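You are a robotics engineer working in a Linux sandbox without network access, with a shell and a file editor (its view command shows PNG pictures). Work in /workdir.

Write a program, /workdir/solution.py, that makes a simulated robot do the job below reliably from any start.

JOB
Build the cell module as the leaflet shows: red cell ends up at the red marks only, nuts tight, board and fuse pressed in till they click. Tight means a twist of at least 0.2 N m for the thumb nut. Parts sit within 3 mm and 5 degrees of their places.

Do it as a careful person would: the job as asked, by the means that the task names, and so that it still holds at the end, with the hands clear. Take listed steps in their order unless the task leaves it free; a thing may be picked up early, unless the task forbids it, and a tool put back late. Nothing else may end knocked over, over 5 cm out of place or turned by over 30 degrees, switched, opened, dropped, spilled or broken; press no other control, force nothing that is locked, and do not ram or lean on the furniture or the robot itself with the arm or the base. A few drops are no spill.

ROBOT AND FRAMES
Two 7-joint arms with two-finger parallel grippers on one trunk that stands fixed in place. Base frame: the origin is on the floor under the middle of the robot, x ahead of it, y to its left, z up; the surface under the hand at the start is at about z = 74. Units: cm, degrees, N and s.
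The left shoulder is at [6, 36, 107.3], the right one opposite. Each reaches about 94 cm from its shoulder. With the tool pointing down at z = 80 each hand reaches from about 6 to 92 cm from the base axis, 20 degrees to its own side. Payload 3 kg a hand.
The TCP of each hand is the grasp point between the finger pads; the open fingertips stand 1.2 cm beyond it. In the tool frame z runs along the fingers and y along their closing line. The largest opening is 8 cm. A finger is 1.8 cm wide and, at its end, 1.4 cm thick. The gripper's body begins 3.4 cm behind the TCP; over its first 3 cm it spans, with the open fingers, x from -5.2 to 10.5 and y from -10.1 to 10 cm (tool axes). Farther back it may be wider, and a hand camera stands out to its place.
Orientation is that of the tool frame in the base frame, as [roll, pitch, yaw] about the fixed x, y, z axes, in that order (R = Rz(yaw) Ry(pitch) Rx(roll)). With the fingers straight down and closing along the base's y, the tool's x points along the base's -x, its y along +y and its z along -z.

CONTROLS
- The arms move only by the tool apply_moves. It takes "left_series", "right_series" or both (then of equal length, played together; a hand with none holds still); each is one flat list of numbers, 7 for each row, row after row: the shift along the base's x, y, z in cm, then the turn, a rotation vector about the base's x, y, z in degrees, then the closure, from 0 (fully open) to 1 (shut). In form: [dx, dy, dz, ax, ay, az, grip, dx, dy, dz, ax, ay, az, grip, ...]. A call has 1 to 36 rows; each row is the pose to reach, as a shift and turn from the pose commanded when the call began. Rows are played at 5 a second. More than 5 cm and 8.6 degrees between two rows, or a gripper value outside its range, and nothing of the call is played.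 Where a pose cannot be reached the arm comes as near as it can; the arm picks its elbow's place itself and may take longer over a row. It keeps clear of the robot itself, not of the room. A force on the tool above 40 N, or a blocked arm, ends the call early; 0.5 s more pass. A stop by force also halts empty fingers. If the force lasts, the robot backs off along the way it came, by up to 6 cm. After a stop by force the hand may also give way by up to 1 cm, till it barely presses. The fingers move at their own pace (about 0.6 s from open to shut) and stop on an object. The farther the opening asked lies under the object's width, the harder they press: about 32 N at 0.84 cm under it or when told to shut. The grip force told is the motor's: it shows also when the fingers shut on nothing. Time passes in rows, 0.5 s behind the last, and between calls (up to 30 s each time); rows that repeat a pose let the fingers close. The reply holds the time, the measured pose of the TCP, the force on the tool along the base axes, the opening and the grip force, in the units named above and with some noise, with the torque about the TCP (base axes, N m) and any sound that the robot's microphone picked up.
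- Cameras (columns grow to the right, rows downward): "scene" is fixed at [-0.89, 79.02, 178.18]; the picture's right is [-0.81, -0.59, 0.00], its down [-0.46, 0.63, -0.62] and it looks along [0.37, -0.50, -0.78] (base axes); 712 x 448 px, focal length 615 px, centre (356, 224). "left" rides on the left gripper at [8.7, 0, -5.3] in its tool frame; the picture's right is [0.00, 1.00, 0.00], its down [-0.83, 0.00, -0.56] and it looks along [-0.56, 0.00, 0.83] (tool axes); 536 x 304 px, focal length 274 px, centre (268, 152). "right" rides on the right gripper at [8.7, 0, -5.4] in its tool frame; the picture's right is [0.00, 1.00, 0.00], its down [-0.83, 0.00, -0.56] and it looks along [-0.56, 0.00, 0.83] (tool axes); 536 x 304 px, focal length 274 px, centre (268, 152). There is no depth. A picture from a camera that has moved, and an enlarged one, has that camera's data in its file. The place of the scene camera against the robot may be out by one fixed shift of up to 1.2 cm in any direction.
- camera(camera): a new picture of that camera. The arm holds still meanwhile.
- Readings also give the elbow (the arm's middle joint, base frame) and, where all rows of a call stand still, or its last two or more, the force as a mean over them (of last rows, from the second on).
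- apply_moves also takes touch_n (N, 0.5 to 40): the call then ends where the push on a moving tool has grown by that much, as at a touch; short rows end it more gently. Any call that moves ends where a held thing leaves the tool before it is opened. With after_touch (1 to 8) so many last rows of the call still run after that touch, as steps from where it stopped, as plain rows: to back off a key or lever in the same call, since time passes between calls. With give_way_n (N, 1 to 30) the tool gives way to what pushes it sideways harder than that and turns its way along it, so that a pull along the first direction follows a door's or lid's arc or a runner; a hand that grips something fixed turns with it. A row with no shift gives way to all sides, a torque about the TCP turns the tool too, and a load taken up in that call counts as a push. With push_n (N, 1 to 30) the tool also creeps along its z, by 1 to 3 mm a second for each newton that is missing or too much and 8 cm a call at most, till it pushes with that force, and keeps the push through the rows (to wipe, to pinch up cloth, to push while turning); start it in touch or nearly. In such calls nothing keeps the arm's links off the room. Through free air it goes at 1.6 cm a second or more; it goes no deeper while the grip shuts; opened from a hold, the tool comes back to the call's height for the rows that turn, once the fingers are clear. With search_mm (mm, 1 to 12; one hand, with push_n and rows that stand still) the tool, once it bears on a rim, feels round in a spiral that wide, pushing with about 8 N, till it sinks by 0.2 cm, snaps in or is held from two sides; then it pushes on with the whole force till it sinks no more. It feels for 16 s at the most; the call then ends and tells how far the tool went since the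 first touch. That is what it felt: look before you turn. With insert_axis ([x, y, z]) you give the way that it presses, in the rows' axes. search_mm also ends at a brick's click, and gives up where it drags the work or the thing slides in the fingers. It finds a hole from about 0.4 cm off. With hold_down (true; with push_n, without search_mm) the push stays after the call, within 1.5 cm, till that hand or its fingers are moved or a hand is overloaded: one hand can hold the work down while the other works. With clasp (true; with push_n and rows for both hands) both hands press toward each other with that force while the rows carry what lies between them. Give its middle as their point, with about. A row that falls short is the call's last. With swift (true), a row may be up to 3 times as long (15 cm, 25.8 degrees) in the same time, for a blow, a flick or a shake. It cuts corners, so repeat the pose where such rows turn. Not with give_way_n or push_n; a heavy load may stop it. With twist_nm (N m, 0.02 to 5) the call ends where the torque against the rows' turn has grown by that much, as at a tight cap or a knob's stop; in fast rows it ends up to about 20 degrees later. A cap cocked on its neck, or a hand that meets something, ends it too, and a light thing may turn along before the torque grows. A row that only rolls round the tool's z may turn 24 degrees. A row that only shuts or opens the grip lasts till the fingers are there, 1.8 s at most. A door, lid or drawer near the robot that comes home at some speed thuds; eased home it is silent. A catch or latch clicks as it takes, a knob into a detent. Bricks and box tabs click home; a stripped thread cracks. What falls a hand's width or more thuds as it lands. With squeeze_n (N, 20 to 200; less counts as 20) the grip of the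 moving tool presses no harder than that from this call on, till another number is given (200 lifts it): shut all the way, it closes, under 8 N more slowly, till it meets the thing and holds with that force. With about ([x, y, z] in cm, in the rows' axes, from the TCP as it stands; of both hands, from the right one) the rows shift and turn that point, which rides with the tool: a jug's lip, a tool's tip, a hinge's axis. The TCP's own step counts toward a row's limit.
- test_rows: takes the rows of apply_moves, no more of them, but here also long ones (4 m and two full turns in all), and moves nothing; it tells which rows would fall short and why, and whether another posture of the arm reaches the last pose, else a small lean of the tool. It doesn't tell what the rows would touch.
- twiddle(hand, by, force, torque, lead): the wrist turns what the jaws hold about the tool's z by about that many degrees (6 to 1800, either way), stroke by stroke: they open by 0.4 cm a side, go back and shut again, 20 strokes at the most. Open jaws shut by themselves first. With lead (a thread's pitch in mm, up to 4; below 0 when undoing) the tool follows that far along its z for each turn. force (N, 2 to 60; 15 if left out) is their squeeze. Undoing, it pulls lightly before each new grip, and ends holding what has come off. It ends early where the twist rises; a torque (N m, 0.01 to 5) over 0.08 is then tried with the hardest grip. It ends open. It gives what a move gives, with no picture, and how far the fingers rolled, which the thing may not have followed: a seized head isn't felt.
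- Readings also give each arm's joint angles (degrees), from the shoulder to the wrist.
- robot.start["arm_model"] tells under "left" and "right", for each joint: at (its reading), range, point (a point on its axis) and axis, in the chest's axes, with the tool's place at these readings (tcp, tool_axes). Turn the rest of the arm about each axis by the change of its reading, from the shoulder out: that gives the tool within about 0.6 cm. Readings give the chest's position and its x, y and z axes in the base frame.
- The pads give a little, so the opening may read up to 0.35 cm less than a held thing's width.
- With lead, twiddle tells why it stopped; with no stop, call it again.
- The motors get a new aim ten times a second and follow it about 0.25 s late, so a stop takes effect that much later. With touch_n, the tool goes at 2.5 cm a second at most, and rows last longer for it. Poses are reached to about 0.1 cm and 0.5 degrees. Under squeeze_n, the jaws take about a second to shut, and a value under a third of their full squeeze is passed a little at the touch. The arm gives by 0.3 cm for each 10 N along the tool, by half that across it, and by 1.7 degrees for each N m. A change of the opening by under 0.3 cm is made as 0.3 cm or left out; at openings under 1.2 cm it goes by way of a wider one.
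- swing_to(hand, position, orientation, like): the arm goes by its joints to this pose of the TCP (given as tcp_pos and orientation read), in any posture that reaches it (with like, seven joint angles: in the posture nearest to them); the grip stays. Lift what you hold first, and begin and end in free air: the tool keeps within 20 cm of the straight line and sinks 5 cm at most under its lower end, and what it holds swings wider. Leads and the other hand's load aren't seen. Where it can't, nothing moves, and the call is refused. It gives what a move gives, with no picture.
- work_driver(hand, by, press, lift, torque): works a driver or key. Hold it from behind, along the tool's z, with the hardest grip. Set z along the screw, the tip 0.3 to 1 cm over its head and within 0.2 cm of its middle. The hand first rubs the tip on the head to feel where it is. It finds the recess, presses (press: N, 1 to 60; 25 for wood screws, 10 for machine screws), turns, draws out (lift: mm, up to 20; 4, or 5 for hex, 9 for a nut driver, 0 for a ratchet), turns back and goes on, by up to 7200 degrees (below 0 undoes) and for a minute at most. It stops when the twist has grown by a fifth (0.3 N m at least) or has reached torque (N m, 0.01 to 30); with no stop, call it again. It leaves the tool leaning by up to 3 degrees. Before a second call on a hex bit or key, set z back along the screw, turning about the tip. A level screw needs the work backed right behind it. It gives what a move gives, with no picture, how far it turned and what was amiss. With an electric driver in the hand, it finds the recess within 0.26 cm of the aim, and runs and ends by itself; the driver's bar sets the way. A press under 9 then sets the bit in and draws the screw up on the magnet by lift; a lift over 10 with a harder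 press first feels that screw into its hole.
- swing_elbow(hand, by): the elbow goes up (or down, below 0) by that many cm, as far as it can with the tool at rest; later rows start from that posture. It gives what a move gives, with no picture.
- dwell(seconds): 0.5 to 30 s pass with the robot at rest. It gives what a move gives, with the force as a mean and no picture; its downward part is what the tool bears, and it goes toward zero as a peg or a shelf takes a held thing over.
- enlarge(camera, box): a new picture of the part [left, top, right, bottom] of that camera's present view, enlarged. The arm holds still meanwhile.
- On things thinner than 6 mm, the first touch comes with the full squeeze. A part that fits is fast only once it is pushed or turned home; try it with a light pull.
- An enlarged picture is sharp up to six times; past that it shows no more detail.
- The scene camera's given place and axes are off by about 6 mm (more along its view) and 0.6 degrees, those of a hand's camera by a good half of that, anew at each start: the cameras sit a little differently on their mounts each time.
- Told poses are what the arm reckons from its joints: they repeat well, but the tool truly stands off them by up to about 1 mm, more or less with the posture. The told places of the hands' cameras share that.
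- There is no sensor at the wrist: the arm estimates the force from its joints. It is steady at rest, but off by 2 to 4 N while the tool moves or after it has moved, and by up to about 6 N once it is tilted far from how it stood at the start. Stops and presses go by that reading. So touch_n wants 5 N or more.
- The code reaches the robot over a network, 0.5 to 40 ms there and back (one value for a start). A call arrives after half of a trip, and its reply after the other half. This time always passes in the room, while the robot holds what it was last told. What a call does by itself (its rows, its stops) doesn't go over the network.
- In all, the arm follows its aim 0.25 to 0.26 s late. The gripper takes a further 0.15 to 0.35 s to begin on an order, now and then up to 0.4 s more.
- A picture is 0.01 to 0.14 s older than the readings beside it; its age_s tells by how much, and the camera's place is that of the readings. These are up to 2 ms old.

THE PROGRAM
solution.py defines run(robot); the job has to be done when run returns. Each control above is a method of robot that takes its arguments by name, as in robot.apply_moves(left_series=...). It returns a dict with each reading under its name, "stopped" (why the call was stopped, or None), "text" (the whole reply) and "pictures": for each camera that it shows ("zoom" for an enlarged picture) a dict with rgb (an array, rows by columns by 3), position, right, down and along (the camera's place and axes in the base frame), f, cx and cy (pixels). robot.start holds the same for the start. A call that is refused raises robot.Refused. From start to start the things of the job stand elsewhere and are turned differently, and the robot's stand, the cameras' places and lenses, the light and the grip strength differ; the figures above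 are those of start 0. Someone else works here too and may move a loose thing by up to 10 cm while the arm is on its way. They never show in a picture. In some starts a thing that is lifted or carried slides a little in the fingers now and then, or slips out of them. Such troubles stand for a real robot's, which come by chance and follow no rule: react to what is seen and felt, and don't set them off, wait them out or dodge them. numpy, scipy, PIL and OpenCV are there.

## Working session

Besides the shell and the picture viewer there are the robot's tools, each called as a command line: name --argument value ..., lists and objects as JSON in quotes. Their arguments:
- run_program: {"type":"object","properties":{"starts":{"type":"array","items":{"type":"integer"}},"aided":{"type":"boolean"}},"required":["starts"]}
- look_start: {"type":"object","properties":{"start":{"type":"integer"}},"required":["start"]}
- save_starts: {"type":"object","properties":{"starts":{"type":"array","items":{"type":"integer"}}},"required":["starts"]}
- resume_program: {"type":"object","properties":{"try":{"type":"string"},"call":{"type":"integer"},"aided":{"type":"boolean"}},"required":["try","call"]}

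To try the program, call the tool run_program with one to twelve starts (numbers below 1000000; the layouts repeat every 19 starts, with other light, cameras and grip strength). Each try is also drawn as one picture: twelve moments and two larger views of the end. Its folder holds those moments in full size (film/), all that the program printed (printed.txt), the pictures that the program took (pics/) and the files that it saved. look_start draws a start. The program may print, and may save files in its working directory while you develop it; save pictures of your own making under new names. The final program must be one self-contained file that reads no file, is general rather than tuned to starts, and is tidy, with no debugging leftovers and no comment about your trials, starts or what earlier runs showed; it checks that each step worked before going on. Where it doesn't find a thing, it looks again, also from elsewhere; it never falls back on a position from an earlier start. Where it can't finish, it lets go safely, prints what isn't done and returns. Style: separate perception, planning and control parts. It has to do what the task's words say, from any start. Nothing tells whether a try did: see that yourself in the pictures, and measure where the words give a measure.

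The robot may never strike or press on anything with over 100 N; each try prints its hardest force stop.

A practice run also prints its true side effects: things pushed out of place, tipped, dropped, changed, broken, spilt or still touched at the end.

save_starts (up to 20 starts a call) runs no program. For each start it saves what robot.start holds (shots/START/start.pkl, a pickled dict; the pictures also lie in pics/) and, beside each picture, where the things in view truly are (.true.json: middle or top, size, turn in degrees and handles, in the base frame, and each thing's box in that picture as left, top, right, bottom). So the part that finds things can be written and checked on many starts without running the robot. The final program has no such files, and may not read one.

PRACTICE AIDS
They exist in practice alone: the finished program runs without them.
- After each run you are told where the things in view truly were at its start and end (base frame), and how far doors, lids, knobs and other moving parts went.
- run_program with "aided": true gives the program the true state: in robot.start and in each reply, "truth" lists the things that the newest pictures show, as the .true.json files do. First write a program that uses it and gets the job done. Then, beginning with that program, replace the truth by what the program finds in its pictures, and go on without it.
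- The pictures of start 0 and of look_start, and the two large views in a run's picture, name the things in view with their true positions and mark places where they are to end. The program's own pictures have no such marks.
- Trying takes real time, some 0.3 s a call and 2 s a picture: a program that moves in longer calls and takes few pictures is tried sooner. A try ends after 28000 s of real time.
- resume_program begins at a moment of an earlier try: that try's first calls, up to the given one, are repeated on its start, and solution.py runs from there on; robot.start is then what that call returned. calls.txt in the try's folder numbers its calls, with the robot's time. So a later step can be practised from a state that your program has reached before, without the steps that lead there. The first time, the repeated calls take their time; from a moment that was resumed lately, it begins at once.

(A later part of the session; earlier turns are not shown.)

```bash
cd /workdir; cat src/70_job.py
```

```text
# ======================================================================================
# The job
# ======================================================================================

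MOUNT_DOUBT = [0.3, 0.3, 0.5, 0.3, 0.3, 0.3]
MOST_SETBACKS = 8
NUDGES = (0.0, -4.0, 2.0)  # how far ahead the views of the table are shifted when it is searched again
RUN_DOWN = 1980  # the turn that takes a nut most of the way down its stud
NUT_OPENING = WIDTHS[NUT] + 1.0
TIGHT = 0.2  # N m
MOST_STROKES, STRONG_GRIP = 36, 29.0
CLICK_FORCES = (18.0, 24.0, 30.0)
PADS = Shape(pad_prisms(), spacing=0.08)


class Job:
    def __init__(self, robot):
        self.scene = Scene()
        self.arms = [Arm(robot, side, self.scene) for side in ("left", "right")]
        self.seats, self.failed, self.just_seen, self.just_surveyed = [], [], [], False

    def use(self, arm):
        """Gets the other arm out of the way, and this one into a good posture."""
        for one in self.arms:
            if not one.parked and (one is not arm or one.is_twisted()):
                one.park()
        return arm

    def planner(self):
        return Planner(self.scene, self.arms, self.failed)

    # Looking

    def visits(self, arm, poses):
        """Takes the arm to each of the poses in turn, but for those that it cannot go to."""
        for pose in poses:
            clear = clearance(self.scene, hand_at(pose, 8.0), most=1.0) >= 1.0 and arm.reach.strain(pose) < np.inf
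            route = clear and self.use(arm).way_to(pose, arm.opening if arm.load else 8.0)
            if route:
                arm.travel(pose, 8.0, route)
                yield True

    def view_from(self, arm, poses, points=None, most=None):
        return [arm.look(points) for _ in itertools.islice(self.visits(arm, poses), most)]

    def check_surroundings(self, arm):
        """Makes sure that nothing stands under the hand that has come there since the table was last searched."""
        strange = 0.0 if self.just_surveyed else self.scene.strange_area(arm.look())
        print("  strange %.1f" % strange, end="")  #D
        if strange > 2.0:
            raise Lost("a thing that was moved")

    def overview(self, nudge):
        """Pictures of the whole table from above."""
        (near, right), (_, left) = self.scene.low, self.scene.high
        pictures = []
        for arm, end in zip(self.arms, (left, right)):
            middle = (left + right) / 2
            spots = [(12, 0.2, 24), (12, 0.62, 24), (25, 0.62, 16)]
            poses = [view_pose(np.array([near + x + nudge + 47 * np.tan(np.radians(34 - lean)), middle + part * (end - middle), TABLE_Z]),
                               47 / np.cos(np.radians(34 - lean)), 0.0, lean) for x, part, lean in spots]
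            pictures += self.view_from(arm, poses)
        return pictures

    def calibrate(self, arm):
        """Finds how the hand camera truly sits, from its own fingers and from the base while the wrist turns over it."""
        base, pictures, gauges = self.scene.base, [], []
        inward = unit((arm.reach.shoulder - base.position) * [1, 1, 0])
        spots = [base.position + 17.0 * UP + back * inward for back in range(0, 25, 4)]
        spot = next((spot for spot in spots if arm.reach.strain(tool_pose(spot)) < 1.0), spots[-1])
        easy = -arm.reach.roll(tool_pose(spot))
        for spin in (-100, 0, 100):
            for picture in self.view_from(arm, [tool_pose(spot, easy + spin)], outline(base)):
                pictures.append(picture)
                gauges.append((arm.look(), Body(PADS, arm.pose)))
                gauges[-1][0].riders.clear()
        spreads = {base: [0.5, 0.5, 0.1, 0.1, 0.1, 1.0], arm.mount: MOUNT_DOUBT}
        fit(pictures, spreads, self.scene.things(), reach=0.7, rounds=8, gauges=gauges)
        share = fit(pictures, spreads, self.scene.things(), reach=0.1, rounds=3, gauges=gauges)
        print("calibrated", arm.side, len(pictures), "%.2f" % share, np.array([agreement([p], [b]) for p, b in gauges]), offset_from(np.eye(4), arm.mount.pose), base.position, np.array([yaw_of(base.pose), tilt_of(base.pose)]))  #D
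        base.pose = flat_pose(*base.position[:2], yaw_of(base.pose))
        if len(pictures) < 2 or share < 0.4:
            raise Lost("the base")

    def get_to_know(self, nudge):
        """Finds the table, and on it the base, calibrates the hand cameras and finds everything else."""
        first = []
        for arm in self.arms:
            arm.parked = True
        for arm in self.arms:
            arm.travel(view_pose(np.array([52.0, 0.7 * arm.reach.shoulder[1], TABLE_Z]), 54.0, 0.0, 22.0), 8.0)
            first.append(arm.look())
        self.scene.set_table(*Finder(first).find_table())
        pictures = self.overview(nudge)
        self.scene.read_frame(pictures)
        for arm in self.arms[::-1]:
            self.calibrate(arm)
        self.scene.read(pictures)
        self.seats = assembly_order(self.scene.base, self.arms[0].reach.shoulder)

    def survey(self, nudge):
        self.scene.read(self.overview(nudge), [arm.load for arm in self.arms if arm.load])
        self.just_seen, self.just_surveyed = [], True

    def find_again(self, arm, thing, pick):
        """Takes a close look at a loose thing and its surroundings; at one that has fallen, from more sides."""
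        yaw, outward = swing_and_yaw(pick)[1], heading(thing.position - arm.reach.shoulder)
        others = [view_pose(thing.position, away, yaw + spin, 8.0) for away in (22.0, 32.0) for spin in (0, 45, -45, 90, -90)]
        from_afar = [view_pose(thing.position, away, outward + spin, -15.0) for away in (24.0, 32.0) for spin in (-20, 20)]
        if not any(self.visits(arm, [above(tool_pose(pick[:3, 3], yaw), 8.0), *others, *from_afar])):
            raise Lost(f"a view of the {thing.kind.name}")
        self.check_surroundings(arm)
        pictures = [arm.look(outline(thing), margin=1.0)]
        if is_lying(thing) or thing.astray:
            poses = [view_pose(thing.position, 24.0, yaw + spin, lean) for spin, lean in ((-20, -8.0), (20, 32.0))]
            pictures += self.view_from(arm, poses + from_afar[::-1], outline(thing), most=2)
        before = thing.pose  #D
        share = fit(pictures, {thing: resting_doubt(thing, 0.4)}, self.scene.things(), reach=0.6, rounds=8)
        finder = self.scene.finder(pictures, thing)
        found = finder.best_near(thing, 0.7, 15.0) if share < 0.4 and len(pictures) > 1 else finder.best_flip(thing, 1.04)
        thing.pose = found.pose
        keep_on_table(thing)
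        print("  look", thing.kind.name, len(pictures), "share %.2f" % share, thing.position - before[:3, 3], thing.position, "%.0f" % tilt_of(thing.pose), np.array(finder.ratios))  #D
        if found is not thing and len(pictures) == 1:
            thing.astray = True
        elif max(share, agreement(pictures, [thing], self.scene.things())) > 0.4:
            self.just_seen.append(thing)
        else:
            raise Lost(f"the {thing.kind.name}")

    def check_hold(self, arm):
        """Measures how the load sits in the fingers, between which it may have slid or swung. Tells whether that worked."""
        load = arm.load
        for widely, margin, enough in ((False, 0.5, 0.55), (True, 2.0, 0.42)):
            picture = arm.look(outline(load), margin)
            picture.riders.pop()
            share = self.scene.fit_held(picture, load, arm.pose, widely)
            print("  hold %.2f" % share, (inverse(arm.pose) @ load.pose)[:3, 3] - arm.hold[:3, 3], rotation_between(arm.hold, inverse(arm.pose) @ load.pose))  #D
            if share > enough:
                arm.hold = inverse(arm.pose) @ load.pose
                return True
            load.pose = arm.pose @ arm.hold
        return False

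    def check_place(self, holder, pictures):
        """Measures where the module, the clamp bar on it or the fuse stand is."""
        scene, target, parts = self.scene, holder, [holder]
        if holder is scene.base:
            target, parts = Thing(scene.module_kind(vague=[CELL]), holder.pose), [holder, *scene.mounted]
        spreads = doubt(holder.pose, [0.2, 0.2, 0.04, 0.05, 0.05, 0.5])
        before = holder.pose  #D
        share = fit(pictures, {target: spreads}, scene.things(*parts), reach=0.4, rounds=8)
        print("  place", holder.kind.name, len(pictures), "%.2f" % share, offset_from(before, target.pose))  #D
        if share < 0.45:
            raise Lost(f"the {holder.kind.name}")
        holder.pose = target.pose
        if holder is not scene.stand:
            scene.keep_together(holder)

    def side_views(self, arm):
        """Two pictures of the module from its long side that faces the robot."""
        base = self.scene.base
        across = wrap(2 * heading(base.pose[:3, 1])) / 2
        poses = [view_pose(base.position + 6 * UP, 24.0, across + spin, 8.0) for spin in (-25, 25, 0, -50, 50)]
        return self.view_from(arm, poses, outline(base), most=2)

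    def inspect(self, thing, pictures):
        """Measures how a part that was just mounted sits. Tells whether it is in its seat, else takes it for loose."""
        scene, spreads = self.scene, {}
        if len(pictures) > 1:
            spreads = {part: doubt(part.pose, [0.1, 0.1, 0.05, 0.3, 0.3, 0.5])
                       for part in [scene.base, *scene.mounted] if part.kind is not CELL}
        spreads[thing] = doubt(thing.pose, [0.15, 0.15, 0.1 + thing.seat.catch / 3, 1.0, 1.0, 1.0])
        fit(pictures, spreads, scene.things(), reach=0.4, rounds=8)
        share, (distance, angle) = agreement(pictures, [thing], scene.things()), thing.seat.errors(scene, thing)
        print("  inspect", len(pictures), "%.2f" % share, offset_from(thing.seat.pose(scene), thing.pose))  #D
        if share < 0.3 or distance > 0.3 or angle > 4.0:
            scene.unmount(thing)
        scene.note_places()
        return thing in scene.mounted

    # Moving things

    def first_feasible(self, seat, start_over):
        """The best move toward the seat that its arm can follow, with the route to its start."""
        for moves in self.planner().choices(seat, start_over):
            for move in moves[:3] + moves[3:60:6]:
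                first, *others = move.stations()
                if self.use(move.arm).way_to(first, move.opening(), then=others):
                    return move
        raise Lost(f"a way to take the {seat.kind.name}")

    def still_holds(self, move):
        """Looks closely at the thing of a move, and tells whether the move suits what is seen."""
        thing, before = move.thing, move.thing.pose
        if move.arm.load or thing in self.just_seen:
            return True
        self.find_again(move.arm, thing, move.pick)
        return (isinstance(move, Move) and length(rotation_between(before, thing.pose)) < 20 and move.grip.suits(thing)
                and clearance(self.scene, hand_at(move.grip.on(thing.pose), move.opening()), thing) > 0)

    def shove(self, move):
        """Pushes a thing along gently."""
        arm = move.arm
        arm.travel(above(move.pick, move.fingers), move.fingers)
        arm.descend(raised(move.pick, 3.0))
        if not arm.creep(move.pick, 0.35):
            arm.creep(move.place, 0.35, TOUCH + 2)
            arm.follow([shift(*0.4 * unit(move.pick[:3, 3] - move.place[:3, 3])) @ arm.pose])
        print("  shoved", move.fingers, move.pick[:3, 3], move.place[:3, 3], arm.pose[:3, 3])  #D
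        raise Lost(f"the {move.thing.kind.name}, which had to be pushed free")

    def take(self, move):
        arm, thing, grip = move.arm, move.thing, move.grip
        pick = grip.on(thing.pose)
        hand = hand_at(pick, grip.opening())
        arm.travel(above(pick, grip.opening()), grip.opening())
        arm.descend(raised(pick, outline(thing)[:, 2].max() + 0.5 - lowest(hand)))
        if arm.creep(pick, 0.35) and arm.pose[2, 3] - pick[2, 3] > 0.25:
            raise Lost(f"the room round the {thing.kind.name}")
        arm.set_opening(0.0)
        print("  gripped", arm.side, arm.opening, np.round(grip[0], 1), grip[1], np.round(np.array(grip[2:], float), 1), (arm.pose[:3, 3] - pick[:3, 3]))  #D
        if not grip.is_met_by(arm.opening):
            arm.set_opening(grip.opening())
            raise Lost(f"the {thing.kind.name}")
        arm.load, arm.grip, arm.hold = thing, grip, held_pose(thing, grip, arm.pose)
        self.scene.loose.remove(thing)
        arm.follow([raised(arm.pose, 1.5)])

    def let_go(self, arm):
        """Opens the fingers as far as there is room, and lifts the hand."""
        arm.load = None
        wider = [min(8.0, arm.grip.width + more) for more in (2.0, 1.0)]
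        arm.set_opening(next((opening for opening in wider if clearance(self.scene, hand_at(arm.pose, opening)) > 0.3
                              and lowest(hand_at(arm.pose, opening)) > TABLE_Z + 0.05), arm.grip.width + RELEASE))
        arm.follow([raised(arm.pose, 1.5), above(arm.pose, arm.opening)])

    def hover(self, arm, place):
        """Takes the load over its place, or a little beside that if it stands out better there."""
        pose = above(place, arm.opening, arm.carried())
        if not any(self.visits(arm, before_plain_ground(self.scene, pose, arm.carried()))):
            arm.travel(pose)

    def put_down(self, arm, goal, near):
        """Sets the load down on a free spot of the table."""
        def place():
            return off_table(tool_for(arm.load.kind, goal, arm.hold, near), arm.grip.width)

        self.hover(arm, place())
        seen = self.check_hold(arm)
        if seen:
            self.check_surroundings(arm)
        arm.descend(raised(place(), 0.8 if seen else 4.0))
        arm.creep(raised(place(), -0.1), 0.12)
        print("  put down", bool(arm.reply["stopped"]), arm.pose[2, 3] - place()[2, 3])  #D
        thing = arm.load
        self.let_go(arm)
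        thing.pose, thing.astray = goal, not seen
        self.scene.loose.append(thing)

    def hand_over(self, giver, place, pick):
        """Holds the load out, and has the other hand take it from its other side."""
        taker, thing = pick.arm, giver.load
        giver.travel(place)
        self.check_hold(giver)
        pose = thing.pose @ inverse(pick.hold)
        taker.travel(pose @ shift(z=-10.0), pick.grip.width + HANDING_ROOM)
        if not taker.creep(pose, 0.4):
            taker.set_opening(0.0)
        print("  taken over", taker.opening, pick.grip.width, taker.reply["left_wrist_force"], taker.reply["right_wrist_force"])  #D
        leaving = giver if pick.grip.is_met_by(taker.opening) else taker
        if leaving is giver:
            giver.load, thing.astray = None, True
            taker.load, taker.grip, taker.hold = thing, pick.grip, pick.hold
        leaving.set_opening(leaving.opening + HANDING_ROOM)
        leaving.follow([leaving.pose @ shift(z=-10.0)])
        leaving.park()
        if leaving is taker:
            raise Lost(f"the {thing.kind.name} in the other hand")
        taker.travel(above(tool_pose(taker.pose[:3, 3], -taker.reach.roll(tool_pose(taker.pose[:3, 3]))), taker.opening, taker.carried()))

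    def line_up(self, arm, seat, near):
        """Brings the load just over its seat, by close looks at both. Gives the hand's pose with the load home."""
        def place():
            return tool_for(seat.kind, seat.pose(self.scene), arm.hold, near)

        holder = seat.holder(self.scene)
        if seat.kind is CELL:
            self.hover(arm, place())
            self.check_place(holder, [arm.look(outline(holder))])
        else:
            over = raised(above(place(), arm.opening, arm.carried()), 3.0)
            across = holder.pose[:3, 1] * (12.0 if seat.support is BASE else 6.0)
            poses = [shift(*part * across) @ over for part in (-1, 1, -0.5, 0.5)] + [over, raised(over, -3.0)]
            self.check_place(holder, self.view_from(arm, poses, outline(holder), most=2))
            self.hover(arm, place())
        if not self.check_hold(arm):
            raise Lost(f"the {seat.kind.name} in the fingers")
        arm.descend(raised(place(), seat.entry + 0.6))
        if seat.kind is CELL:
            spot = seat.pose(self.scene)[:3, 3]
            self.check_place(holder, [arm.look(spot + list(itertools.product((-5, 5), (-5, 5), (-3,))))])
        arm.follow([raised(place(), seat.entry + 0.3)])
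        return place()

    def lower_in(self, arm, seat, home):
        """Lowers the load into its seat, and feels for the way in if it bears on a rim."""
        def height():
            return arm.pose[2, 3] - home[2, 3] - seat.catch

        arm.clicked = False
        if not arm.creep(raised(home, seat.entry - 0.3), 0.1):
            arm.creep(raised(home, -0.2), 0.15)
        print("  seat", bool(arm.reply["stopped"]), "%.2f" % (arm.pose[2, 3] - home[2, 3]), arm.reply[arm.side + "_wrist_force"], arm.pose[:2, 3] - home[:2, 3])  #D
        if height() > 0.4:
            arm.push([10.0], search_mm=3.0)
            print("  felt", "%.2f" % (arm.pose[2, 3] - home[2, 3]), arm.reply[arm.side + "_wrist_force"], arm.pose[:2, 3] - home[:2, 3])  #D
        if not arm.clicked and (abs(height()) > 0.4 or length(arm.pose[:2, 3] - home[:2, 3]) > 0.55):
            raise Lost(f"the seat of the {seat.name}")

    def run_down(self, arm, seat):
        """Takes a fresh, centred grip on the nut that rests on its stud, and turns it most of the way down."""
        arm.load = None
        arm.set_opening(NUT_OPENING)
        resting = raised(seat.pose(self.scene), seat.catch)
        arm.follow([tool_pose(apply(resting, NUT_GRIP), swing_and_yaw(arm.pose)[1])])
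        arm.screw(RUN_DOWN)

    def deliver(self, move):
        arm, thing, seat = move.arm, move.thing, move.seat
        if isinstance(move.goal, Pick):
            return self.hand_over(arm, move.place, move.goal)
        if not seat:
            return self.put_down(arm, move.goal, move.place)
        self.lower_in(arm, seat, self.line_up(arm, seat, move.place))
        if seat.kind is NUT:
            self.run_down(arm, seat)
        elif seat.catch:
            arm.push(CLICK_FORCES)
            thing.fast = arm.clicked
        self.let_go(arm)
        if seat is IN_STAND:
            thing.pose = seat.pose(self.scene)
            self.scene.loose.append(thing)
            return
        self.scene.mount(thing, seat)
        if not thing.fast and not self.inspect(thing, [arm.look(outline(thing))] if seat.kind is CELL else self.side_views(arm)):
            raise Lost(f"the {thing.kind.name}, which is not in its seat")

    def advance(self, seat, start_over):
        """Makes one move toward filling the seat."""
        move = self.first_feasible(seat, start_over)
        self.failed.append(move)
        if self.still_holds(move):
            if isinstance(move, Shove):
                self.shove(move)
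            if not move.arm.load:
                self.take(move)
            self.deliver(move)
            self.just_seen, self.just_surveyed = [], False
        self.failed.pop()

    # Making things fast

    def reach_for(self, thing, opening):
        """Brings a hand to a mounted part, with room for its wrist to turn either way. Gives the arm."""
        picks = self.planner().picks(thing, fastening_grips(thing))
        for _, arm, grip, pose, _ in sorted(picks, key=lambda pick: pick.cost + abs(pick.arm.reach.roll(pick.pose)) / 60)[:6]:
            if self.use(arm).way_to(above(pose, 8.0), 8.0, then=[pose]):
                self.check_place(self.scene.mounted_of(BAR)[0], self.side_views(arm))
                arm.travel(above(grip.on(thing.pose), opening), opening)
                arm.descend(grip.on(thing.pose))
                return arm
        raise Lost(f"a way to the {thing.seat.name}")

    def tighten(self, nut):
        """Turns a nut on until it withstands the twist that counts as tight, and then gives it some more.
        A weak grip slips soon after that twist; then the bar is pressed down, so that the nut turns further."""
        nut.pose = raised(nut.pose, nut.seat.pose(self.scene)[2, 3] - nut.position[2])
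        self.scene.note_places()
        arm = self.reach_for(nut, NUT_OPENING)
        middle, firm = arm.pose, 0
        for _ in range(MOST_STROKES):
            force, resisted = arm.wring(middle, 80, twist_nm=0.9 * TIGHT)
            firm += resisted
            if firm == 2:
                for _ in range(2):
                    arm.wring(middle, 40, twist_nm=1.6 * TIGHT)
                if force < STRONG_GRIP:
                    arm.wring(middle, 80, push_n=15.0)
                return arm.withdraw()
        raise Lost(f"the {nut.seat.name}, which does not get tight")

    def press(self, thing):
        """Presses a part that has not clicked yet home with the shut fingers."""
        arm = self.reach_for(thing, 0.0)
        arm.clicked = False
        arm.creep(raised(arm.pose, -1.0), 0.15)
        arm.push(CLICK_FORCES)
        arm.withdraw()
        thing.fast = arm.clicked
        if not thing.fast:
            raise Lost(f"the {thing.seat.name}, which does not click")

    def fasten(self, seat):
        """Makes the parts of the seat's step fast. Each nut lifts the bar's other end, so they are tightened in turn."""
        parts = self.scene.mounted_of(seat.kind)
        if seat.kind is not NUT:
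            return self.press(*parts)
        for nut in (parts[1], parts[0], parts[1]):
            self.tighten(nut)
        for nut in parts:
            nut.fast = True

    # The whole

    def nearest_arm(self):
        return min(self.arms, key=lambda arm: length(arm.reach.shoulder - self.scene.base.position))

    def recover(self, setbacks):
        """Lifts the hands clear, lets things come to rest and looks at the whole table anew."""
        for arm in self.arms:
            arm.withdraw()
        for arm in self.arms:
            if setbacks % 3 == 0:
                arm.park()
        self.arms[0].call("dwell", seconds=2.0)
        self.survey(NUDGES[(setbacks - 1) % len(NUDGES)])
        for seat in self.scene.empty(self.seats):
            for thing in [thing for thing in self.scene.loose if thing.kind is seat.kind and seat.is_open(self.scene)]:
                if np.less(seat.errors(self.scene, thing), (0.6, 10.0)).all():
                    self.scene.loose.remove(thing)
                    self.scene.mount(thing, seat)
                    self.inspect(thing, self.side_views(self.nearest_arm()))

    def work_left(self):
        return unfinished(self.scene, self.seats)

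    def build(self):
        """Works through the seats in their order, and gives up after too many setbacks or steps without progress."""
        setbacks, steps, in_doubt = 0, 0, False
        while (not self.seats or self.work_left()) and setbacks < MOST_SETBACKS and steps < 5 * MOST_SETBACKS:
            before, steps = self.work_left(), steps + 1
            try:
                if not self.seats:
                    self.get_to_know(NUDGES[setbacks % len(NUDGES)])
                elif in_doubt:
                    self.recover(setbacks)
                elif self.scene.empty(before[:1]):
                    self.advance(before[0], start_over=setbacks > 1)
                else:
                    self.fasten(before[0])
                in_doubt = False
            except Lost as lost:
                print(f"Looking again for {lost}.")
                setbacks, in_doubt = setbacks + 1, True
            if not in_doubt and (not before or len(self.work_left()) < len(before)):
                setbacks, steps = 0, 0

    def lay_down(self, arm):
        """Gets rid of a load gently, on the first free spot of the table that the hand can get over."""
        over = above(arm.pose, arm.opening, arm.carried())
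        spots = self.planner().free_spots(arm.load, 4.0, 20)
        if not any(self.visits(arm, [shift(*(spot - arm.load.position[:2])) @ over for spot in spots])):
            raise Lost(f"a free spot for the {arm.load.kind.name}")
        arm.creep(raised(arm.pose, TABLE_Z - lowest(arm.load)), 0.3)
        self.let_go(arm)

    def leave(self):
        """Empties the hands and takes them clear of everything."""
        for step, arm in itertools.product((self.lay_down, Arm.withdraw, Arm.park), self.arms):
            try:
                if arm.load or step != self.lay_down:
                    step(arm)
            except Lost as lost:
                print(f"Could not find {lost}.")


def run(robot):
    job = Job(robot)
    try:
        job.build()
    finally:
        job.leave()
    left = [seat.name for seat in job.work_left()] if job.seats else ["everything"]
    print(f"Not done: {', '.join(left)}." if left else "The module is built.")
```

```bash
cd /workdir; cat src/50_plan.py
```

```text
# ======================================================================================
# Planning
# ======================================================================================

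DOWN = turn(y=180)
TIP = 1.2  # how far the fingertips stand beyond the TCP
RELEASE = 0.45  # how much wider than a thing the fingers open to let it go
HANDING_ROOM = 1.6  # how much wider they open when it goes from hand to hand
TRAVEL_Z = TABLE_Z + 12.0  # the hands and their loads travel above this
RESTING = np.array([-17.0, 6.0, 0.0, 106.0, 0.0, 68.0, -17.0])  # joint angles with the hand high and to the side
UPRIGHT = np.array([-17.0, 0.0, 0.0, 112.0, 0.0, 68.0, -17.0])  # the same with the first and third axes in line
CAMERA = shift(8.665, 0.0, -5.365) @ turn(y=-34.2) @ turn(z=90)  # a hand camera in its tool frame


@functools.lru_cache(maxsize=None)
def hand_shape(opening):
    return Shape(hand_prisms(opening, margin=0.15))


@functools.lru_cache(maxsize=None)
def finger_shape(opening):
    """The fingers as they hide things in the hand's own pictures."""
    return Shape(finger_prisms(opening, margin=0.2))


def hand_at(pose, opening):
    return Body(hand_shape(round(opening, 1)), pose)


def clearance(scene, body, *without, most=1.0):
    """The gap between a body and everything else but the table, up to most."""
    points = apply(body.pose, body.shape.wire)
    low, high = points.min(0) - most, points.max(0) + most
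    gap = most
    for other in scene.things(*without) + scene.room:
        corners = outline(other)
        if (corners.min(0) < high).all() and (corners.max(0) > low).all():
            gap = separation(body, other, gap)
            if gap < 0:
                break
    return gap


def swing_and_yaw(pose):
    """Splits a tool pose into a level rotation vector, its tilt, and the yaw of the upright tool."""
    axis = np.cross(-UP, pose[:3, 2])
    swing = unit(axis) * (180.0 - tilt_of(pose))
    return swing, yaw_of(inverse(turn(*swing)) @ pose @ DOWN)


class Reach:
    """A rough model of an arm, to rank poses before the robot is asked about them."""

    WRIST, OFFSET, UPPER_ARM, FOREARM, MOST = 20.7, 8.8, 32.7, 39.3, 70.0

    def __init__(self, model, chest):
        self.shoulder = np.array(model["point"][0]) + chest
        self.sense = np.sign(np.dot(model["axis"][6], model["tool_axes"][2]))
        self.middle = -np.mean(model["range"][6]) * self.sense
        self.half_range = np.ptp(model["range"][6]) / 2
        self.model, self.chest = model, chest

    def tool_at(self, joints):
        """The tool pose at these joint angles."""
        model, pose = self.model, shift(*self.model["tcp"])
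        pose[:3, :3] = Rotation.from_matrix(np.transpose(model["tool_axes"])).as_matrix()
        for point, axis, angle in reversed(list(zip(model["point"], model["axis"], joints - model["at"]))):
            pose = shift(*point) @ turn(*angle * unit(axis)) @ shift(*np.negative(point)) @ pose
        return shift(*self.chest) @ pose

    def posture(self, pose):
        """With the elbow at its highest: the line from the shoulder to the wrist, how far the tool is bent
        down from the forearm, and how far the last joint stands from the middle of its range."""
        aside = unit(apply(inverse(pose), self.shoulder) * [1, 1, 0])
        line = apply(pose, self.OFFSET * aside - self.WRIST * UP) - self.shoulder
        stretch, along = length(line), unit(line)
        part = (stretch ** 2 + self.UPPER_ARM ** 2 - self.FOREARM ** 2) / (2 * stretch)
        upper_arm = part * along + np.sqrt(max(self.UPPER_ARM ** 2 - part ** 2, 0.0)) * unit(UP - along * along[2])
        plane = np.array([-UP, unit(line * [1, 1, 0])])
        bend = heading(plane @ (line - upper_arm)) - heading(plane @ pose[:3, 2]) - 12.0
        return line, bend, wrap(heading(apply(inverse(pose), self.shoulder + upper_arm)) - self.middle)

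    def roll(self, pose):
        return self.posture(pose)[2]

    def strain(self, pose):
        """From 0 for an easy pose to infinity for one out of reach."""
        line, bend, roll = self.posture(pose)
        nearest, farthest = length(np.maximum(line, [-np.inf, -np.inf, 0.0])), length(line)  # on the way down to it
        if nearest < 22.0 or farthest > self.MOST or abs(roll) > self.half_range - 12:
            return np.inf
        return (max(farthest - 62.0, 29.0 - nearest, 0.0) / 5) ** 2 + (max(10 - bend, 0.0) / 20) ** 2 + (roll / 150) ** 4

    def line(self, start, end, step=3.0, turn_step=12.0, eased=False):
        """Poses from start to end; the tool turns the way round that keeps the last joint in its range."""
        (swing, yaw), (last_swing, last_yaw) = swing_and_yaw(start), swing_and_yaw(end)
        round_shoulder = wrap(heading(end[:3, 3] - self.shoulder) - heading(start[:3, 3] - self.shoulder))
        expected = self.roll(end) - self.roll(start) + round_shoulder
        spin = expected + wrap(last_yaw - yaw - expected)
        size = max(length(end[:3, 3] - start[:3, 3]) / step, (abs(spin) + length(last_swing - swing)) / turn_step)
        if eased:
            count = int(size + 2.5)
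            speeds = np.minimum(np.minimum(np.arange(count), np.arange(count)[::-1]) * 0.4 + 0.3, 1.0)
            while speeds.sum() < size:
                speeds = np.insert(speeds, len(speeds) // 2, 1.0)
        else:
            speeds = np.ones(int(size) + 1)
        return [shift(*(start[:3, 3] + part * (end[:3, 3] - start[:3, 3]))) @ turn(*(swing + part * (last_swing - swing)))
                @ turn(z=yaw + part * spin) @ DOWN for part in np.cumsum(speeds) / speeds.sum()]


Load = namedtuple("Load", "shape hold")  # hold is its pose in the tool frame


def moving_bodies(pose, opening, load):
    return [hand_at(pose, opening)] + ([Body(load.shape, pose @ load.hold)] if load else [])


def above(pose, opening, load=None):
    """The pose, lifted straight up to the height for travel."""
    return raised(pose, max(0.0, TRAVEL_Z - min(lowest(body) for body in moving_bodies(pose, opening, load))))


def routes(scene, reach, start, end, opening, load=None):
    """Lists of corners that lead from start to end clear of everything: up, across and down."""
    first, last = above(start, opening, load), above(end, opening, load)
    first_gap, last_gap = (min(clearance(scene, body) for body in moving_bodies(pose, opening, load)) for pose in (first, last))
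    if last_gap < 0:
        return
    wanted = min(first_gap, last_gap) - 0.2
    for lift, back in ((0, 0), (4, 0), (0, 12), (9, 0), (6, 16), (16, 0), (16, 16)):
        corners = [raised(first, lift), raised(last, lift)]
        if back:
            across = reach.line(*corners)
            corners.insert(1, shift(x=-back) @ across[len(across) // 2])
        samples = [pose for one, other in zip(corners, corners[1:]) for pose in reach.line(one, other, 2.5, 15.0)]
        bodies = [body for pose in samples for body in moving_bodies(pose, opening, load)]
        if all(lowest(body) > TRAVEL_Z - 2.5 and clearance(scene, body) >= wanted for body in bodies):
            yield corners + [end]


def view_pose(target, distance, yaw, lean):
    """The tool pose from which the hand camera looks at a point from that far."""
    camera = tool_pose([0, 0, 0], yaw, lean) @ CAMERA
    return tool_pose(target - distance * camera[:3, 2] - camera[:3, 3], yaw, lean)


def before_plain_ground(scene, pose, load):
    """The pose and some beside it; first those at which the camera sees the fewest like things behind the load."""
    def clutter(option):
        eye = (option @ CAMERA)[:3, 3]
        rays = unit(apply(option @ load.hold, 1.25 * load.shape.wire) - eye)
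        return sum(np.isfinite(thing.shape.cast(apply(inverse(thing.pose), eye), rays @ thing.pose[:3, :3])[0]).sum()
                   for thing in scene.things() if thing.shape is load.shape)

    return sorted((shift(*aside * pose[:3, 1] * [1, 1, 0]) @ pose for aside in (0, 3, -3, 5, -5, 8, -8)), key=clutter)


def off_table(tool, width):
    """The tool pose, lifted as far as the fingertips need to clear the table."""
    tips = list(itertools.product((-0.9, 0.9), (-width / 2 - 1.7, width / 2 + 1.7), (TIP,)))
    return raised(tool, max(0.0, TABLE_Z + 0.12 - apply(tool, tips)[:, 2].min()))


class Grip(namedtuple("Grip", "point along width spin lean askew roll aside back cost", defaults=[0.0] * 7)):
    """A way to take a thing. The TCP goes to a point of it, and the tool's yaw stands spin degrees from its
    axis number along. Gripped askew, the thing turns to the pads. aside and back move the TCP off the point."""

    def on(self, pose):
        yaw = self.spin + self.askew + (0.0 if self.along is None else heading(pose[:3, self.along]))
        tool = tool_pose(apply(pose, self.point), yaw) @ turn(x=self.roll) @ turn(y=self.lean)
        return off_table(tool @ shift(self.aside, 0.0, -self.back), self.width)

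    def suits(self, thing):
        """Whether the fingers pass the thing on their way down, and their pads then cover the point."""
        pose = self.on(thing.pose)
        return (np.abs(apply(inverse(pose) @ thing.pose, self.point)).max() < 1.08
                and all(separation(hand_at(raised(pose, height), self.opening()), thing) > 0 for height in (0.0, 0.6, 1.2)))

    def is_met_by(self, opening):
        """Whether shut fingers that read this opening have the thing between them."""
        return -0.5 < opening - self.width < 0.25

    def opening(self):
        """How wide the fingers stand on the way down."""
        askew = np.radians(abs(self.askew))
        return min(8.0, self.width / np.cos(askew) + 1.8 * np.tan(askew) + 0.7)


WIDTHS = {CELL: 2 * CELL_RADIUS, NUT: 2 * NUT_RADIUS, BAR: BAR_WIDTH, BOARD: BOARD_WIDTH,
          SHORT_STRIP: STRIP_WIDTH, LONG_STRIP: STRIP_WIDTH, FUSE: FUSE_WIDTH}
NUT_GRIP = (0, 0, TIP + 0.25)


def upright_grips(thing):
    """Grips from above on a thing that stands as it will be mounted."""
    kind = thing.kind
    if not kind.symmetry:
        point = (0, 0, np.sign(thing.pose[2, 2]) * (CELL_LENGTH / 2 - 0.15)) if kind is CELL else NUT_GRIP
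        return [Grip(point, None, WIDTHS[kind], spin) for spin in range(-180, 180, 15)]
    if kind is FUSE:
        return [Grip((0, 0, FUSE_HEIGHT - 0.3), 0, FUSE_THICKNESS, spin) for spin in (0, 180)]
    places, height = {BAR: ((0, 2, -2), 0.13), BOARD: ((0, 1, -1), 0.13),
                      SHORT_STRIP: ((0, 2, -2), 0.72), LONG_STRIP: ((0, 2, -2, 7.7), 0.72)}[kind]
    plain_end = 1.0 if kind is BOARD else 0.0  # the camera measures the board best by its connector
    return [Grip((x, 0, TIP + height), 0, WIDTHS[kind], spin, cost=abs(x) / 4 + cost)
            for x in places for spin, cost in ((0, 0.0), (180, plain_end))]


def righting_grips(thing, end):
    """Slanted grips on a lying cell or fuse, after which it can be turned with that end (1 or -1) up."""
    tilt = np.degrees(np.arccos(end * thing.pose[2, 2]))
    places, most = ((2.4, 1.2), (48, 30)) if thing.kind is CELL else ((1.8,), (50, 32))
    if thing.kind is CELL and tilt < 60:
        places = (CELL_LENGTH / 2 - 0.15, *places)
    return [Grip((0, 0, end * z), 2, WIDTHS[thing.kind], spin + (180 if end < 0 else 0), sense * min(tilt, lean), cost=number / 2)
            for number, z in enumerate(places) for spin, sense, lean in zip((0, 180), (1, -1), most)]


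# The ways to pinch each kind: the axis along which the fingers close (None: across a round part),
# the width there, the middle of the points that can be taken, and how far they reach from it.
PINCHES = {CELL: [(None, WIDTHS[CELL], (0, 0, 0), (0, 0, 3.2)), (2, CELL_LENGTH, (0, 0, 0), (0, 0, 0))],
           NUT: [(None, WIDTHS[NUT], (0, 0, 0.9), (0, 0, 0.3)), (2, NUT_HEIGHT, (0, 0, 0.7), (0, 0, 0))],
           FUSE: [(0, FUSE_WIDTH, (0, 0, 1.0), (0, 0, 0.7)), (1, FUSE_THICKNESS, (0, 0, 1.0), (1.1, 0, 0.7)),
                  (2, FUSE_HEIGHT + BLADE_LENGTH, (0, 0, 0.45), (0, 0, 0))],
           BAR: [(1, BAR_WIDTH, (0, 0, 0.5), (9, 0, 0))],
           BOARD: [(1, BOARD_WIDTH, (0, 0, 0.65), (3, 0, 0)), (2, BOARD_HEIGHT, (0.5, 0, 0.65), (2, 1.2, 0))],
           **{kind: [(1, STRIP_WIDTH, (0, 0, 0.7), (7, 0, 0)), (2, STRIP_HEIGHT, (0, 0, 0.7), (7, 0.9, 0))]
              for kind in (SHORT_STRIP, LONG_STRIP)}}


@functools.lru_cache(maxsize=None)
def varied_grips(pinch, lying, count=5000):
    """Grips drawn at random round a plain pinch, each with some of its numbers changed."""
    (axis, width, middle, reach), random = pinch, np.random.default_rng(0)
    along, spins = (axis, (90, -90)) if axis is not None else (2, (0, 180)) if lying else (None, range(0, 360, 10))
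    most = np.array([*reach, 55, 42 if axis is None or reach[0] > 1.5 else 22, 25, 0.65, 0.85])
    changed = random.random((count, 8)) < random.uniform(0.4, 1.0, (count, 1)) * [0.8, 0.8, 0.8, 1.2, 1.0, 0.5, 0.5, 0.6]
    steps = np.unique(np.round(random.uniform(-1, 1, (count, 8)) * changed, 1) * most, axis=0)
    steps[:, 7] = np.abs(steps[:, 7])
    costs = 0.3 + 0.5 * (axis == 2) + np.abs(steps) @ [1 / 3, 1 / 3, 1 / 3, 1 / 25, 1 / 12, 1 / 8, 2.0, 2.0]
    return [Grip(middle + step[:3], along, width, spin, *step[3:], cost)
            for step, cost in zip(steps, costs) for spin in random.permutation(spins)[:2]]


def shifting_grips(thing):
    """All grips that may take a thing out of a tight spot."""
    grips = [grip._replace(lean=lean, cost=grip.cost + abs(lean) / 20)
             for grip in upright_grips(thing) for lean in (0, 25, -20) if is_upright(thing)]
    return grips + [grip for pinch in PINCHES[thing.kind] if pinch[0] is None or abs(thing.pose[2, pinch[0]]) < 0.6
                    for grip in varied_grips(pinch, is_lying(thing))]


def fastening_grips(thing):
    """Where the hand goes to tighten a nut, or to press on the top of another part."""
    if thing.kind is NUT:
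        return upright_grips(thing)
    return [Grip((0, 0, thing.shape.high[2] + TIP + 0.4), 0, 0.0, spin) for spin in range(-180, 180, 90)]


def held_pose(thing, grip, tool):
    """The thing's pose in the tool frame once the pads have centred and squared it."""
    hold = inverse(tool) @ thing.pose
    point = apply(hold, grip.point)
    if thing.kind.symmetry or abs(hold[1, 2]) > 0.75:
        axis = hold[:3, np.abs(hold[1, :3]).argmax()]
        square = aligning(axis, axis * [0, 1, 0])
    else:
        square = aligning(hold[:3, 2], hold[:3, 2] * [1, 0, 1])
    return shift(*point * [1, 0, 1]) @ square @ shift(*-point) @ hold


def tool_for(kind, goal, hold, near):
    """The tool pose, of those like near, that puts the held thing at its goal."""
    if kind.symmetry:
        options = [goal @ turn(z=spin) @ inverse(hold) for spin in range(0, 360, kind.symmetry)]
        return min(options, key=lambda pose: length(rotation_between(near, pose)))
    turned = aligning((near @ hold)[:3, 2], goal[:3, 2]) @ near
    return shift(*(goal[:3, 3] - (turned @ hold)[:3, 3])) @ turned


def tools_for(kind, goal, hold, step=15):
< truncated lines 285-356 >
...hing.fast]
    steps = [seat.kind for seat in seats]
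    return sorted(scene.empty(seats) + slack, key=lambda seat: steps.index(seat.kind))


Pick = namedtuple("Pick", "cost arm grip pose hold")


class Move(namedtuple("Move", "cost arm thing grip pick place goal seat")):
    """Carries a thing to its goal: a pose in the seat or, without one, on the table; or the other hand's Pick."""

    def opening(self):
        return self.grip.opening()

    def stations(self):
        load = self.arm.carried() or Load(self.thing.shape, held_pose(self.thing, self.grip, self.pick))
        taking = [above(self.pick, self.opening()), self.pick, above(self.pick, self.grip.width, load)]
        return ([] if self.arm.load else taking) + [above(self.place, self.grip.width, load), self.place]


class Shove(namedtuple("Shove", "cost arm thing fingers pick place")):
    """Pushes a thing along with a fingertip, while the fingers stand that far apart."""

    def opening(self):
        return self.fingers

    def stations(self):
        return [above(self.pick, self.fingers), self.pick, self.place]


class Planner:
    """Chooses the arm, the grip and the poses for moving a thing."""

    LEAST_GAP = 0.05

    def __init__(self, scene, arms, failed):
        self.scene, self.arms, self.failed, self.gaps = scene, arms, failed, {}

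    def cost(self, arm, pose, opening, thing):
        """How awkward a pose of the hand is; infinite where it is out of reach or touches something."""
        strain = arm.reach.strain(pose)
        if strain == np.inf:
            return strain
        key = (thing, round(opening, 1), *np.round(pose[:3].ravel(), 2))
        if key not in self.gaps:
            hand = hand_at(pose, opening)
            self.gaps[key] = clearance(self.scene, hand, thing, most=0.6) if lowest(hand) > TABLE_Z else -1.0
        gap = self.gaps[key]
        return strain + 6 * (0.6 - gap) ** 2 if gap > self.LEAST_GAP else np.inf

    def tries(self, arm, pose):
        """How often a move from about that pose has failed."""
        return sum(move.arm is arm and length(offset_from(move.pick, pose) / [1, 1, 1, 20, 20, 20]) < 0.6 for move in self.failed)

    def picks(self, thing, grips, most=16, wanted=lambda pick: True):
        """The best ways to take the thing, some for each arm."""
        picks, best = {arm: [] for arm in self.arms}, np.inf
        for grip in sorted(grips, key=lambda one: one.cost):
            arms = [arm for arm, own in picks.items() if len(own) < most or grip.cost < own[-1].cost]
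            if not arms or grip.cost > best + 2.5:
                break
            pose = grip.on(thing.pose)
            for arm in arms:
                across = max(0.0, -np.sign(arm.reach.shoulder[1]) * pose[1, 3])
                cost = grip.cost + self.cost(arm, pose, grip.opening(), thing) + across / 10 + 0.5 * arm.parked
                if cost < np.inf and grip.suits(thing):
                    pick = Pick(cost + self.tries(arm, pose) ** 2, arm, grip, pose, held_pose(thing, grip, pose))
                    if wanted(pick):
                        picks[arm], best = sorted([*picks[arm], pick], key=lambda one: one.cost)[:most], min(best, pick.cost)
        return sum(picks.values(), [])

    def places(self, arm, thing, hold, width, goal):
        """(cost, pose) for each pose of the hand that sets the held thing at its goal."""
        for pose in tools_for(thing.kind, goal, hold):
            lifted = off_table(pose, width)
            if tilt_of(pose) > 115 and lifted[2, 3] - pose[2, 3] < 0.35:
                cost = self.cost(arm, lifted, width + RELEASE, thing)
                if cost < np.inf:
                    yield cost + (180 - tilt_of(pose)) / 60, lifted

    def moves(self, thing, picks, goal, seat=None):
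        moves = []
        for cost, arm, grip, pick, hold in picks:
            for more, place in self.places(arm, thing, hold, grip.width, goal):
                turning = abs(arm.reach.roll(place) - arm.reach.roll(pick)) / 300
                if thing.kind is not CELL or not seat or abs(place[:3, 0] @ self.scene.base.pose[:3, 0]) > 0.99:
                    moves.append(Move(cost + more + turning, arm, thing, grip, pick, place, goal, seat))
        return moves

    def free_spots(self, thing, room, most):
        """Points of the table with that much room round them, those near the thing and the module first."""
        scene = self.scene
        xs, ys = (np.arange(low + room + 1, high - room - 1, 2.0) for low, high in zip(scene.low, scene.high))
        spots = np.array(list(itertools.product(xs, ys))).reshape(-1, 2)
        taken = np.vstack([apply(other.pose, other.shape.wire[::3])[:, :2] for other in scene.things(thing)])
        gaps = cKDTree(taken).query(spots)[0]
        away = np.linalg.norm(spots - (thing.position[:2] + scene.base.position[:2]) / 2, axis=1)
        chosen = []
        for index in np.argsort(away / 8 - np.minimum(gaps, 9) + 2 * scene.brink(spots)):
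            spot = spots[index]
            if gaps[index] > room and spot[0] < scene.leaflet.position[0] - room and all(length(spot - other) > 5 for other in chosen):
                chosen.append(spot)
        return chosen[:most]

    def table_goals(self, thing, rest, most=8):
        """Poses on free parts of the table in which the thing rests in that way."""
        turns = [0] if not thing.kind.symmetry and abs(rest[2, 2]) > 0.9 else sorted(range(-150, 181, 30), key=abs)
        for (x, y), yaw in itertools.product(self.free_spots(thing, 4.0, most), turns):
            goal = flat_pose(x, y, yaw) @ rest
            body = Body(thing.shape, goal)
            corners = outline(body)[:, :2]
            on_table = (corners > self.scene.low + 2).all() and (corners < self.scene.high - 2).all()
            if on_table and clearance(self.scene, body, thing, most=2.0) >= 2.0:
                yield goal

    def shifting(self, thing, _):
        """(grips, goals, seat) for putting the thing elsewhere as it rests."""
        return shifting_grips(thing), self.table_goals(thing, levelled(thing)), None

    def righting(self, thing, seat):
        """(grips, goals, seat) for standing up a lying cell on the table, or the fuse in its stand."""
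        if is_lying(thing) and thing.kind is FUSE and self.scene.stand:
            return righting_grips(thing, 1), [IN_STAND.pose(self.scene)], IN_STAND
        if is_lying(thing) and thing.kind is CELL:
            end = np.sign(seat.relative[2, 2])
            return righting_grips(thing, end), self.table_goals(thing, CELL.rests[int(end < 0)]), None
        return [], [], None

    def first_moves(self, thing, seat, stages, held=()):
        """Moves that begin a way through the stages to the seat. held is the pick of a thing already in a hand."""
        if not stages:
            goal = seat.pose(self.scene)
            grips = upright_grips(thing) if is_upright(thing) and not is_reversed(thing, seat) else []
            if thing.kind in (CELL, FUSE) and is_lying(thing):
                grips = righting_grips(thing, np.sign(goal[2, 2]))[:1 if thing.kind is FUSE else None]
            return self.moves(thing, held or self.picks(thing, grips), goal, seat)
        grips, goals, stop = stages[0](thing, seat)
        start, picks, found = thing.pose, held or self.picks(thing, grips), []
        for goal in goals if picks else ():
            thing.pose = goal
            after = [move.cost for move in self.first_moves(thing, seat, stages[1:])] if seat else [0.0]
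            thing.pose = start
            moves = after and self.moves(thing, picks, goal, stop)
            if moves:
                found.append([move._replace(cost=move.cost + min(after) + self.scene.brink(goal[:2, 3])) for move in moves])
            if len(found) >= 8:
                break
        return sum(found, [])

    def handing(self, thing, seat, held=()):
        """Moves that hold out a thing to the other hand, which takes it so that it is the right way up."""
        standing = Thing(thing.kind, raised(seat.relative, 2 * TABLE_Z))
        holds = [(grip, held_pose(standing, grip, grip.on(standing.pose))) for grip in upright_grips(standing) if grip.cost < 1.5]

        def takers(pick):
            giving = hand_at(np.eye(4), pick.grip.width + HANDING_ROOM)
            return [(grip, hold) for grip, hold in holds
                    if separation(giving, hand_at(pick.hold @ inverse(hold), grip.width + HANDING_ROOM)) > 0.3]

        moves, meeting = [], shift(self.scene.low[0] + 20.0, (self.scene.low[1] + self.scene.high[1]) / 2, TABLE_Z + 24.0)
        for pick in held or self.picks(thing, shifting_grips(thing), 3, takers):
            other, side = next(arm for arm in self.arms if arm is not pick.arm), np.sign(pick.arm.reach.shoulder[1])
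            for (grip, hold), spin in itertools.product(takers(pick), range(-180, 180, 15)):
                tilt = tilt_of(pick.hold @ inverse(hold)) / 2
                place = meeting @ turn(x=-side * tilt) @ turn(z=spin) @ DOWN
                pose = place @ pick.hold @ inverse(hold)
                roll = max(abs(pick.arm.reach.roll(place)), abs(other.reach.roll(pose)))
                if side * pose[1, 2] > 0.9 * np.sin(np.radians(tilt)) and roll < 145:
                    cost = pick.cost + grip.cost + roll / 100 + (90 - tilt) / 20
                    moves.append(Move(cost, pick.arm, thing, pick.grip, pick.pose, place, Pick(0.0, other, grip, pose, hold), None))
        return moves

    def ways(self, things, seat, held=()):
        """Lists of moves that take one of the things toward the seat; the first lists get there in the fewest moves."""
        upright = [thing for thing in things if is_upright(thing) and not is_reversed(thing, seat)]
        lying = [thing for thing in things if thing.kind in (CELL, FUSE) and is_lying(thing)]
        for group in (upright, lying):
            for stages in ((), (self.righting,), (self.shifting,), (self.shifting, self.righting)):
                for some in (group[:3], group[3:]):
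                    yield [move for thing in some for move in self.first_moves(thing, seat, stages, held)]
            yield from self.freeing(group[:2]) if not held else ()
        for thing in things:
            if thing not in upright + lying:
                yield self.handing(thing, seat, held)
                yield from self.clearing([thing]) if not held else ()
                yield from self.freeing([thing]) if not held else ()

    def clearing(self, things, held=()):
        """Moves that only put one of the things on a free part of the table."""
        yield [move for thing in things for move in self.first_moves(thing, None, (self.shifting,), held)]

    def obstacles(self, thing):
        """The fewest loose things without which the thing could be gripped."""
        bare = copy.copy(self.scene)
        bare.loose = [thing]
        hands = [hand_at(pick.pose, pick.grip.opening()) for pick in Planner(bare, self.arms, []).picks(thing, shifting_grips(thing))]
        return min(([other for other in self.scene.loose if other is not thing and separation(hand, other) < 0.3]
                    for hand in hands), key=len, default=[])

    def crowding(self, thing, way):
        """How hemmed in the thing would be after that shift; infinite where it would run into something."""
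        others = self.scene.things(thing)
        now, halfway, after = (np.array([separation(Body(thing.shape, shift(*part * way) @ thing.pose), other, 12.0)
                                         for other in others]) for part in (0.0, 0.5, 1.0))
        if (np.minimum(halfway, after) < np.minimum(now, 0.1) - 0.2).any():
            return np.inf
        return np.exp(-np.maximum(after, 0.0) / 4).sum() + self.scene.brink((thing.position + way)[:2]) / 8

    def shoves(self, thing, count=600):
        """Pushes that take a thing to where it has more room, with hand poses drawn at random."""
        random, found = np.random.default_rng(0), []
        ways = [size * turn(z=yaw)[:3, 0] for yaw in range(0, 360, 10) for size in (3.0, 6.0, 10.0)]
        gains = self.crowding(thing, np.zeros(3)) - np.array([self.crowding(thing, way) for way in ways])
        points = apply(thing.pose, thing.shape.wire)
        middle, height = (points.min(0) + points.max(0)) / 2, np.ptp(points[:, 2])
        for index in [index for index in np.argsort(-gains) if gains[index] > 0.02][:24]:
            way, behind = ways[index], ((middle - points) @ unit(ways[index])).max()
            for _ in range(count):
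                fingers = random.choice([0.0, 5.0, 8.0])
                tip = middle - (behind + 1.5) * unit(way) + UP * random.uniform(0.2 - height / 2, min(height / 2 - 0.5, 0.3))
                pose = (tool_pose(tip, random.uniform(-180, 180), random.normal(0, 15)) @ turn(x=random.normal(0, 6))
                        @ shift(random.uniform(-0.7, 0.7), random.choice([-1, 1]) * (fingers + 1.4) / 2 * (fingers > 0), -TIP))
                poses = [shift(*part * (way + 0.6 * unit(way))) @ pose for part in (0.0, 1.0, 0.33, 0.67)]
                for arm in self.arms:
                    costs = list(itertools.takewhile(np.isfinite, (self.cost(arm, one, fingers, thing) for one in poses)))
                    if len(costs) == len(poses) and separation(hand_at(pose, fingers), thing) > 0.2:
                        found.append(Shove(max(costs) - 10 * gains[index] + self.tries(arm, pose) ** 2, arm, thing, fingers, *poses[:2]))
            if len(found) > 20:
                break
        return found

    def freeing(self, things):
        """Lists of moves that make room round things which no hand can get at."""
        for thing in things:
            yield from self.clearing(self.obstacles(thing))
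            yield self.shoves(thing)

    def choices(self, seat, start_over=False):
        """Lists of moves toward filling the seat, the best first. What lies in the way is dealt with before."""
        goal, blocking = seat.pose(self.scene), self.scene.in_the_way()
        things = sorted((thing for thing in self.scene.loose if thing.kind is seat.kind),
                        key=lambda thing: length(thing.position - goal[:3, 3]))
        held = [Pick(0.0, arm, arm.grip, arm.pose, arm.hold) for arm in self.arms if arm.load]
        if held:
            load = held[0].arm.load
            going_on = load.kind is seat.kind and not (start_over or blocking or load.astray and load.kind.symmetry == 360)
            lists = [self.ways([load] if going_on else [], seat, held), self.clearing([load], held)]
        else:
            direct = [thing for thing in things if blocking == [thing] and not is_reversed(thing, seat)]
            lists = [(self.first_moves(thing, seat, ()) for thing in direct), self.clearing(blocking),
                     self.freeing(blocking), self.ways(things, seat)]
        return (sorted(moves, key=lambda move: move.cost) for moves in itertools.chain(*lists) if moves)
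```

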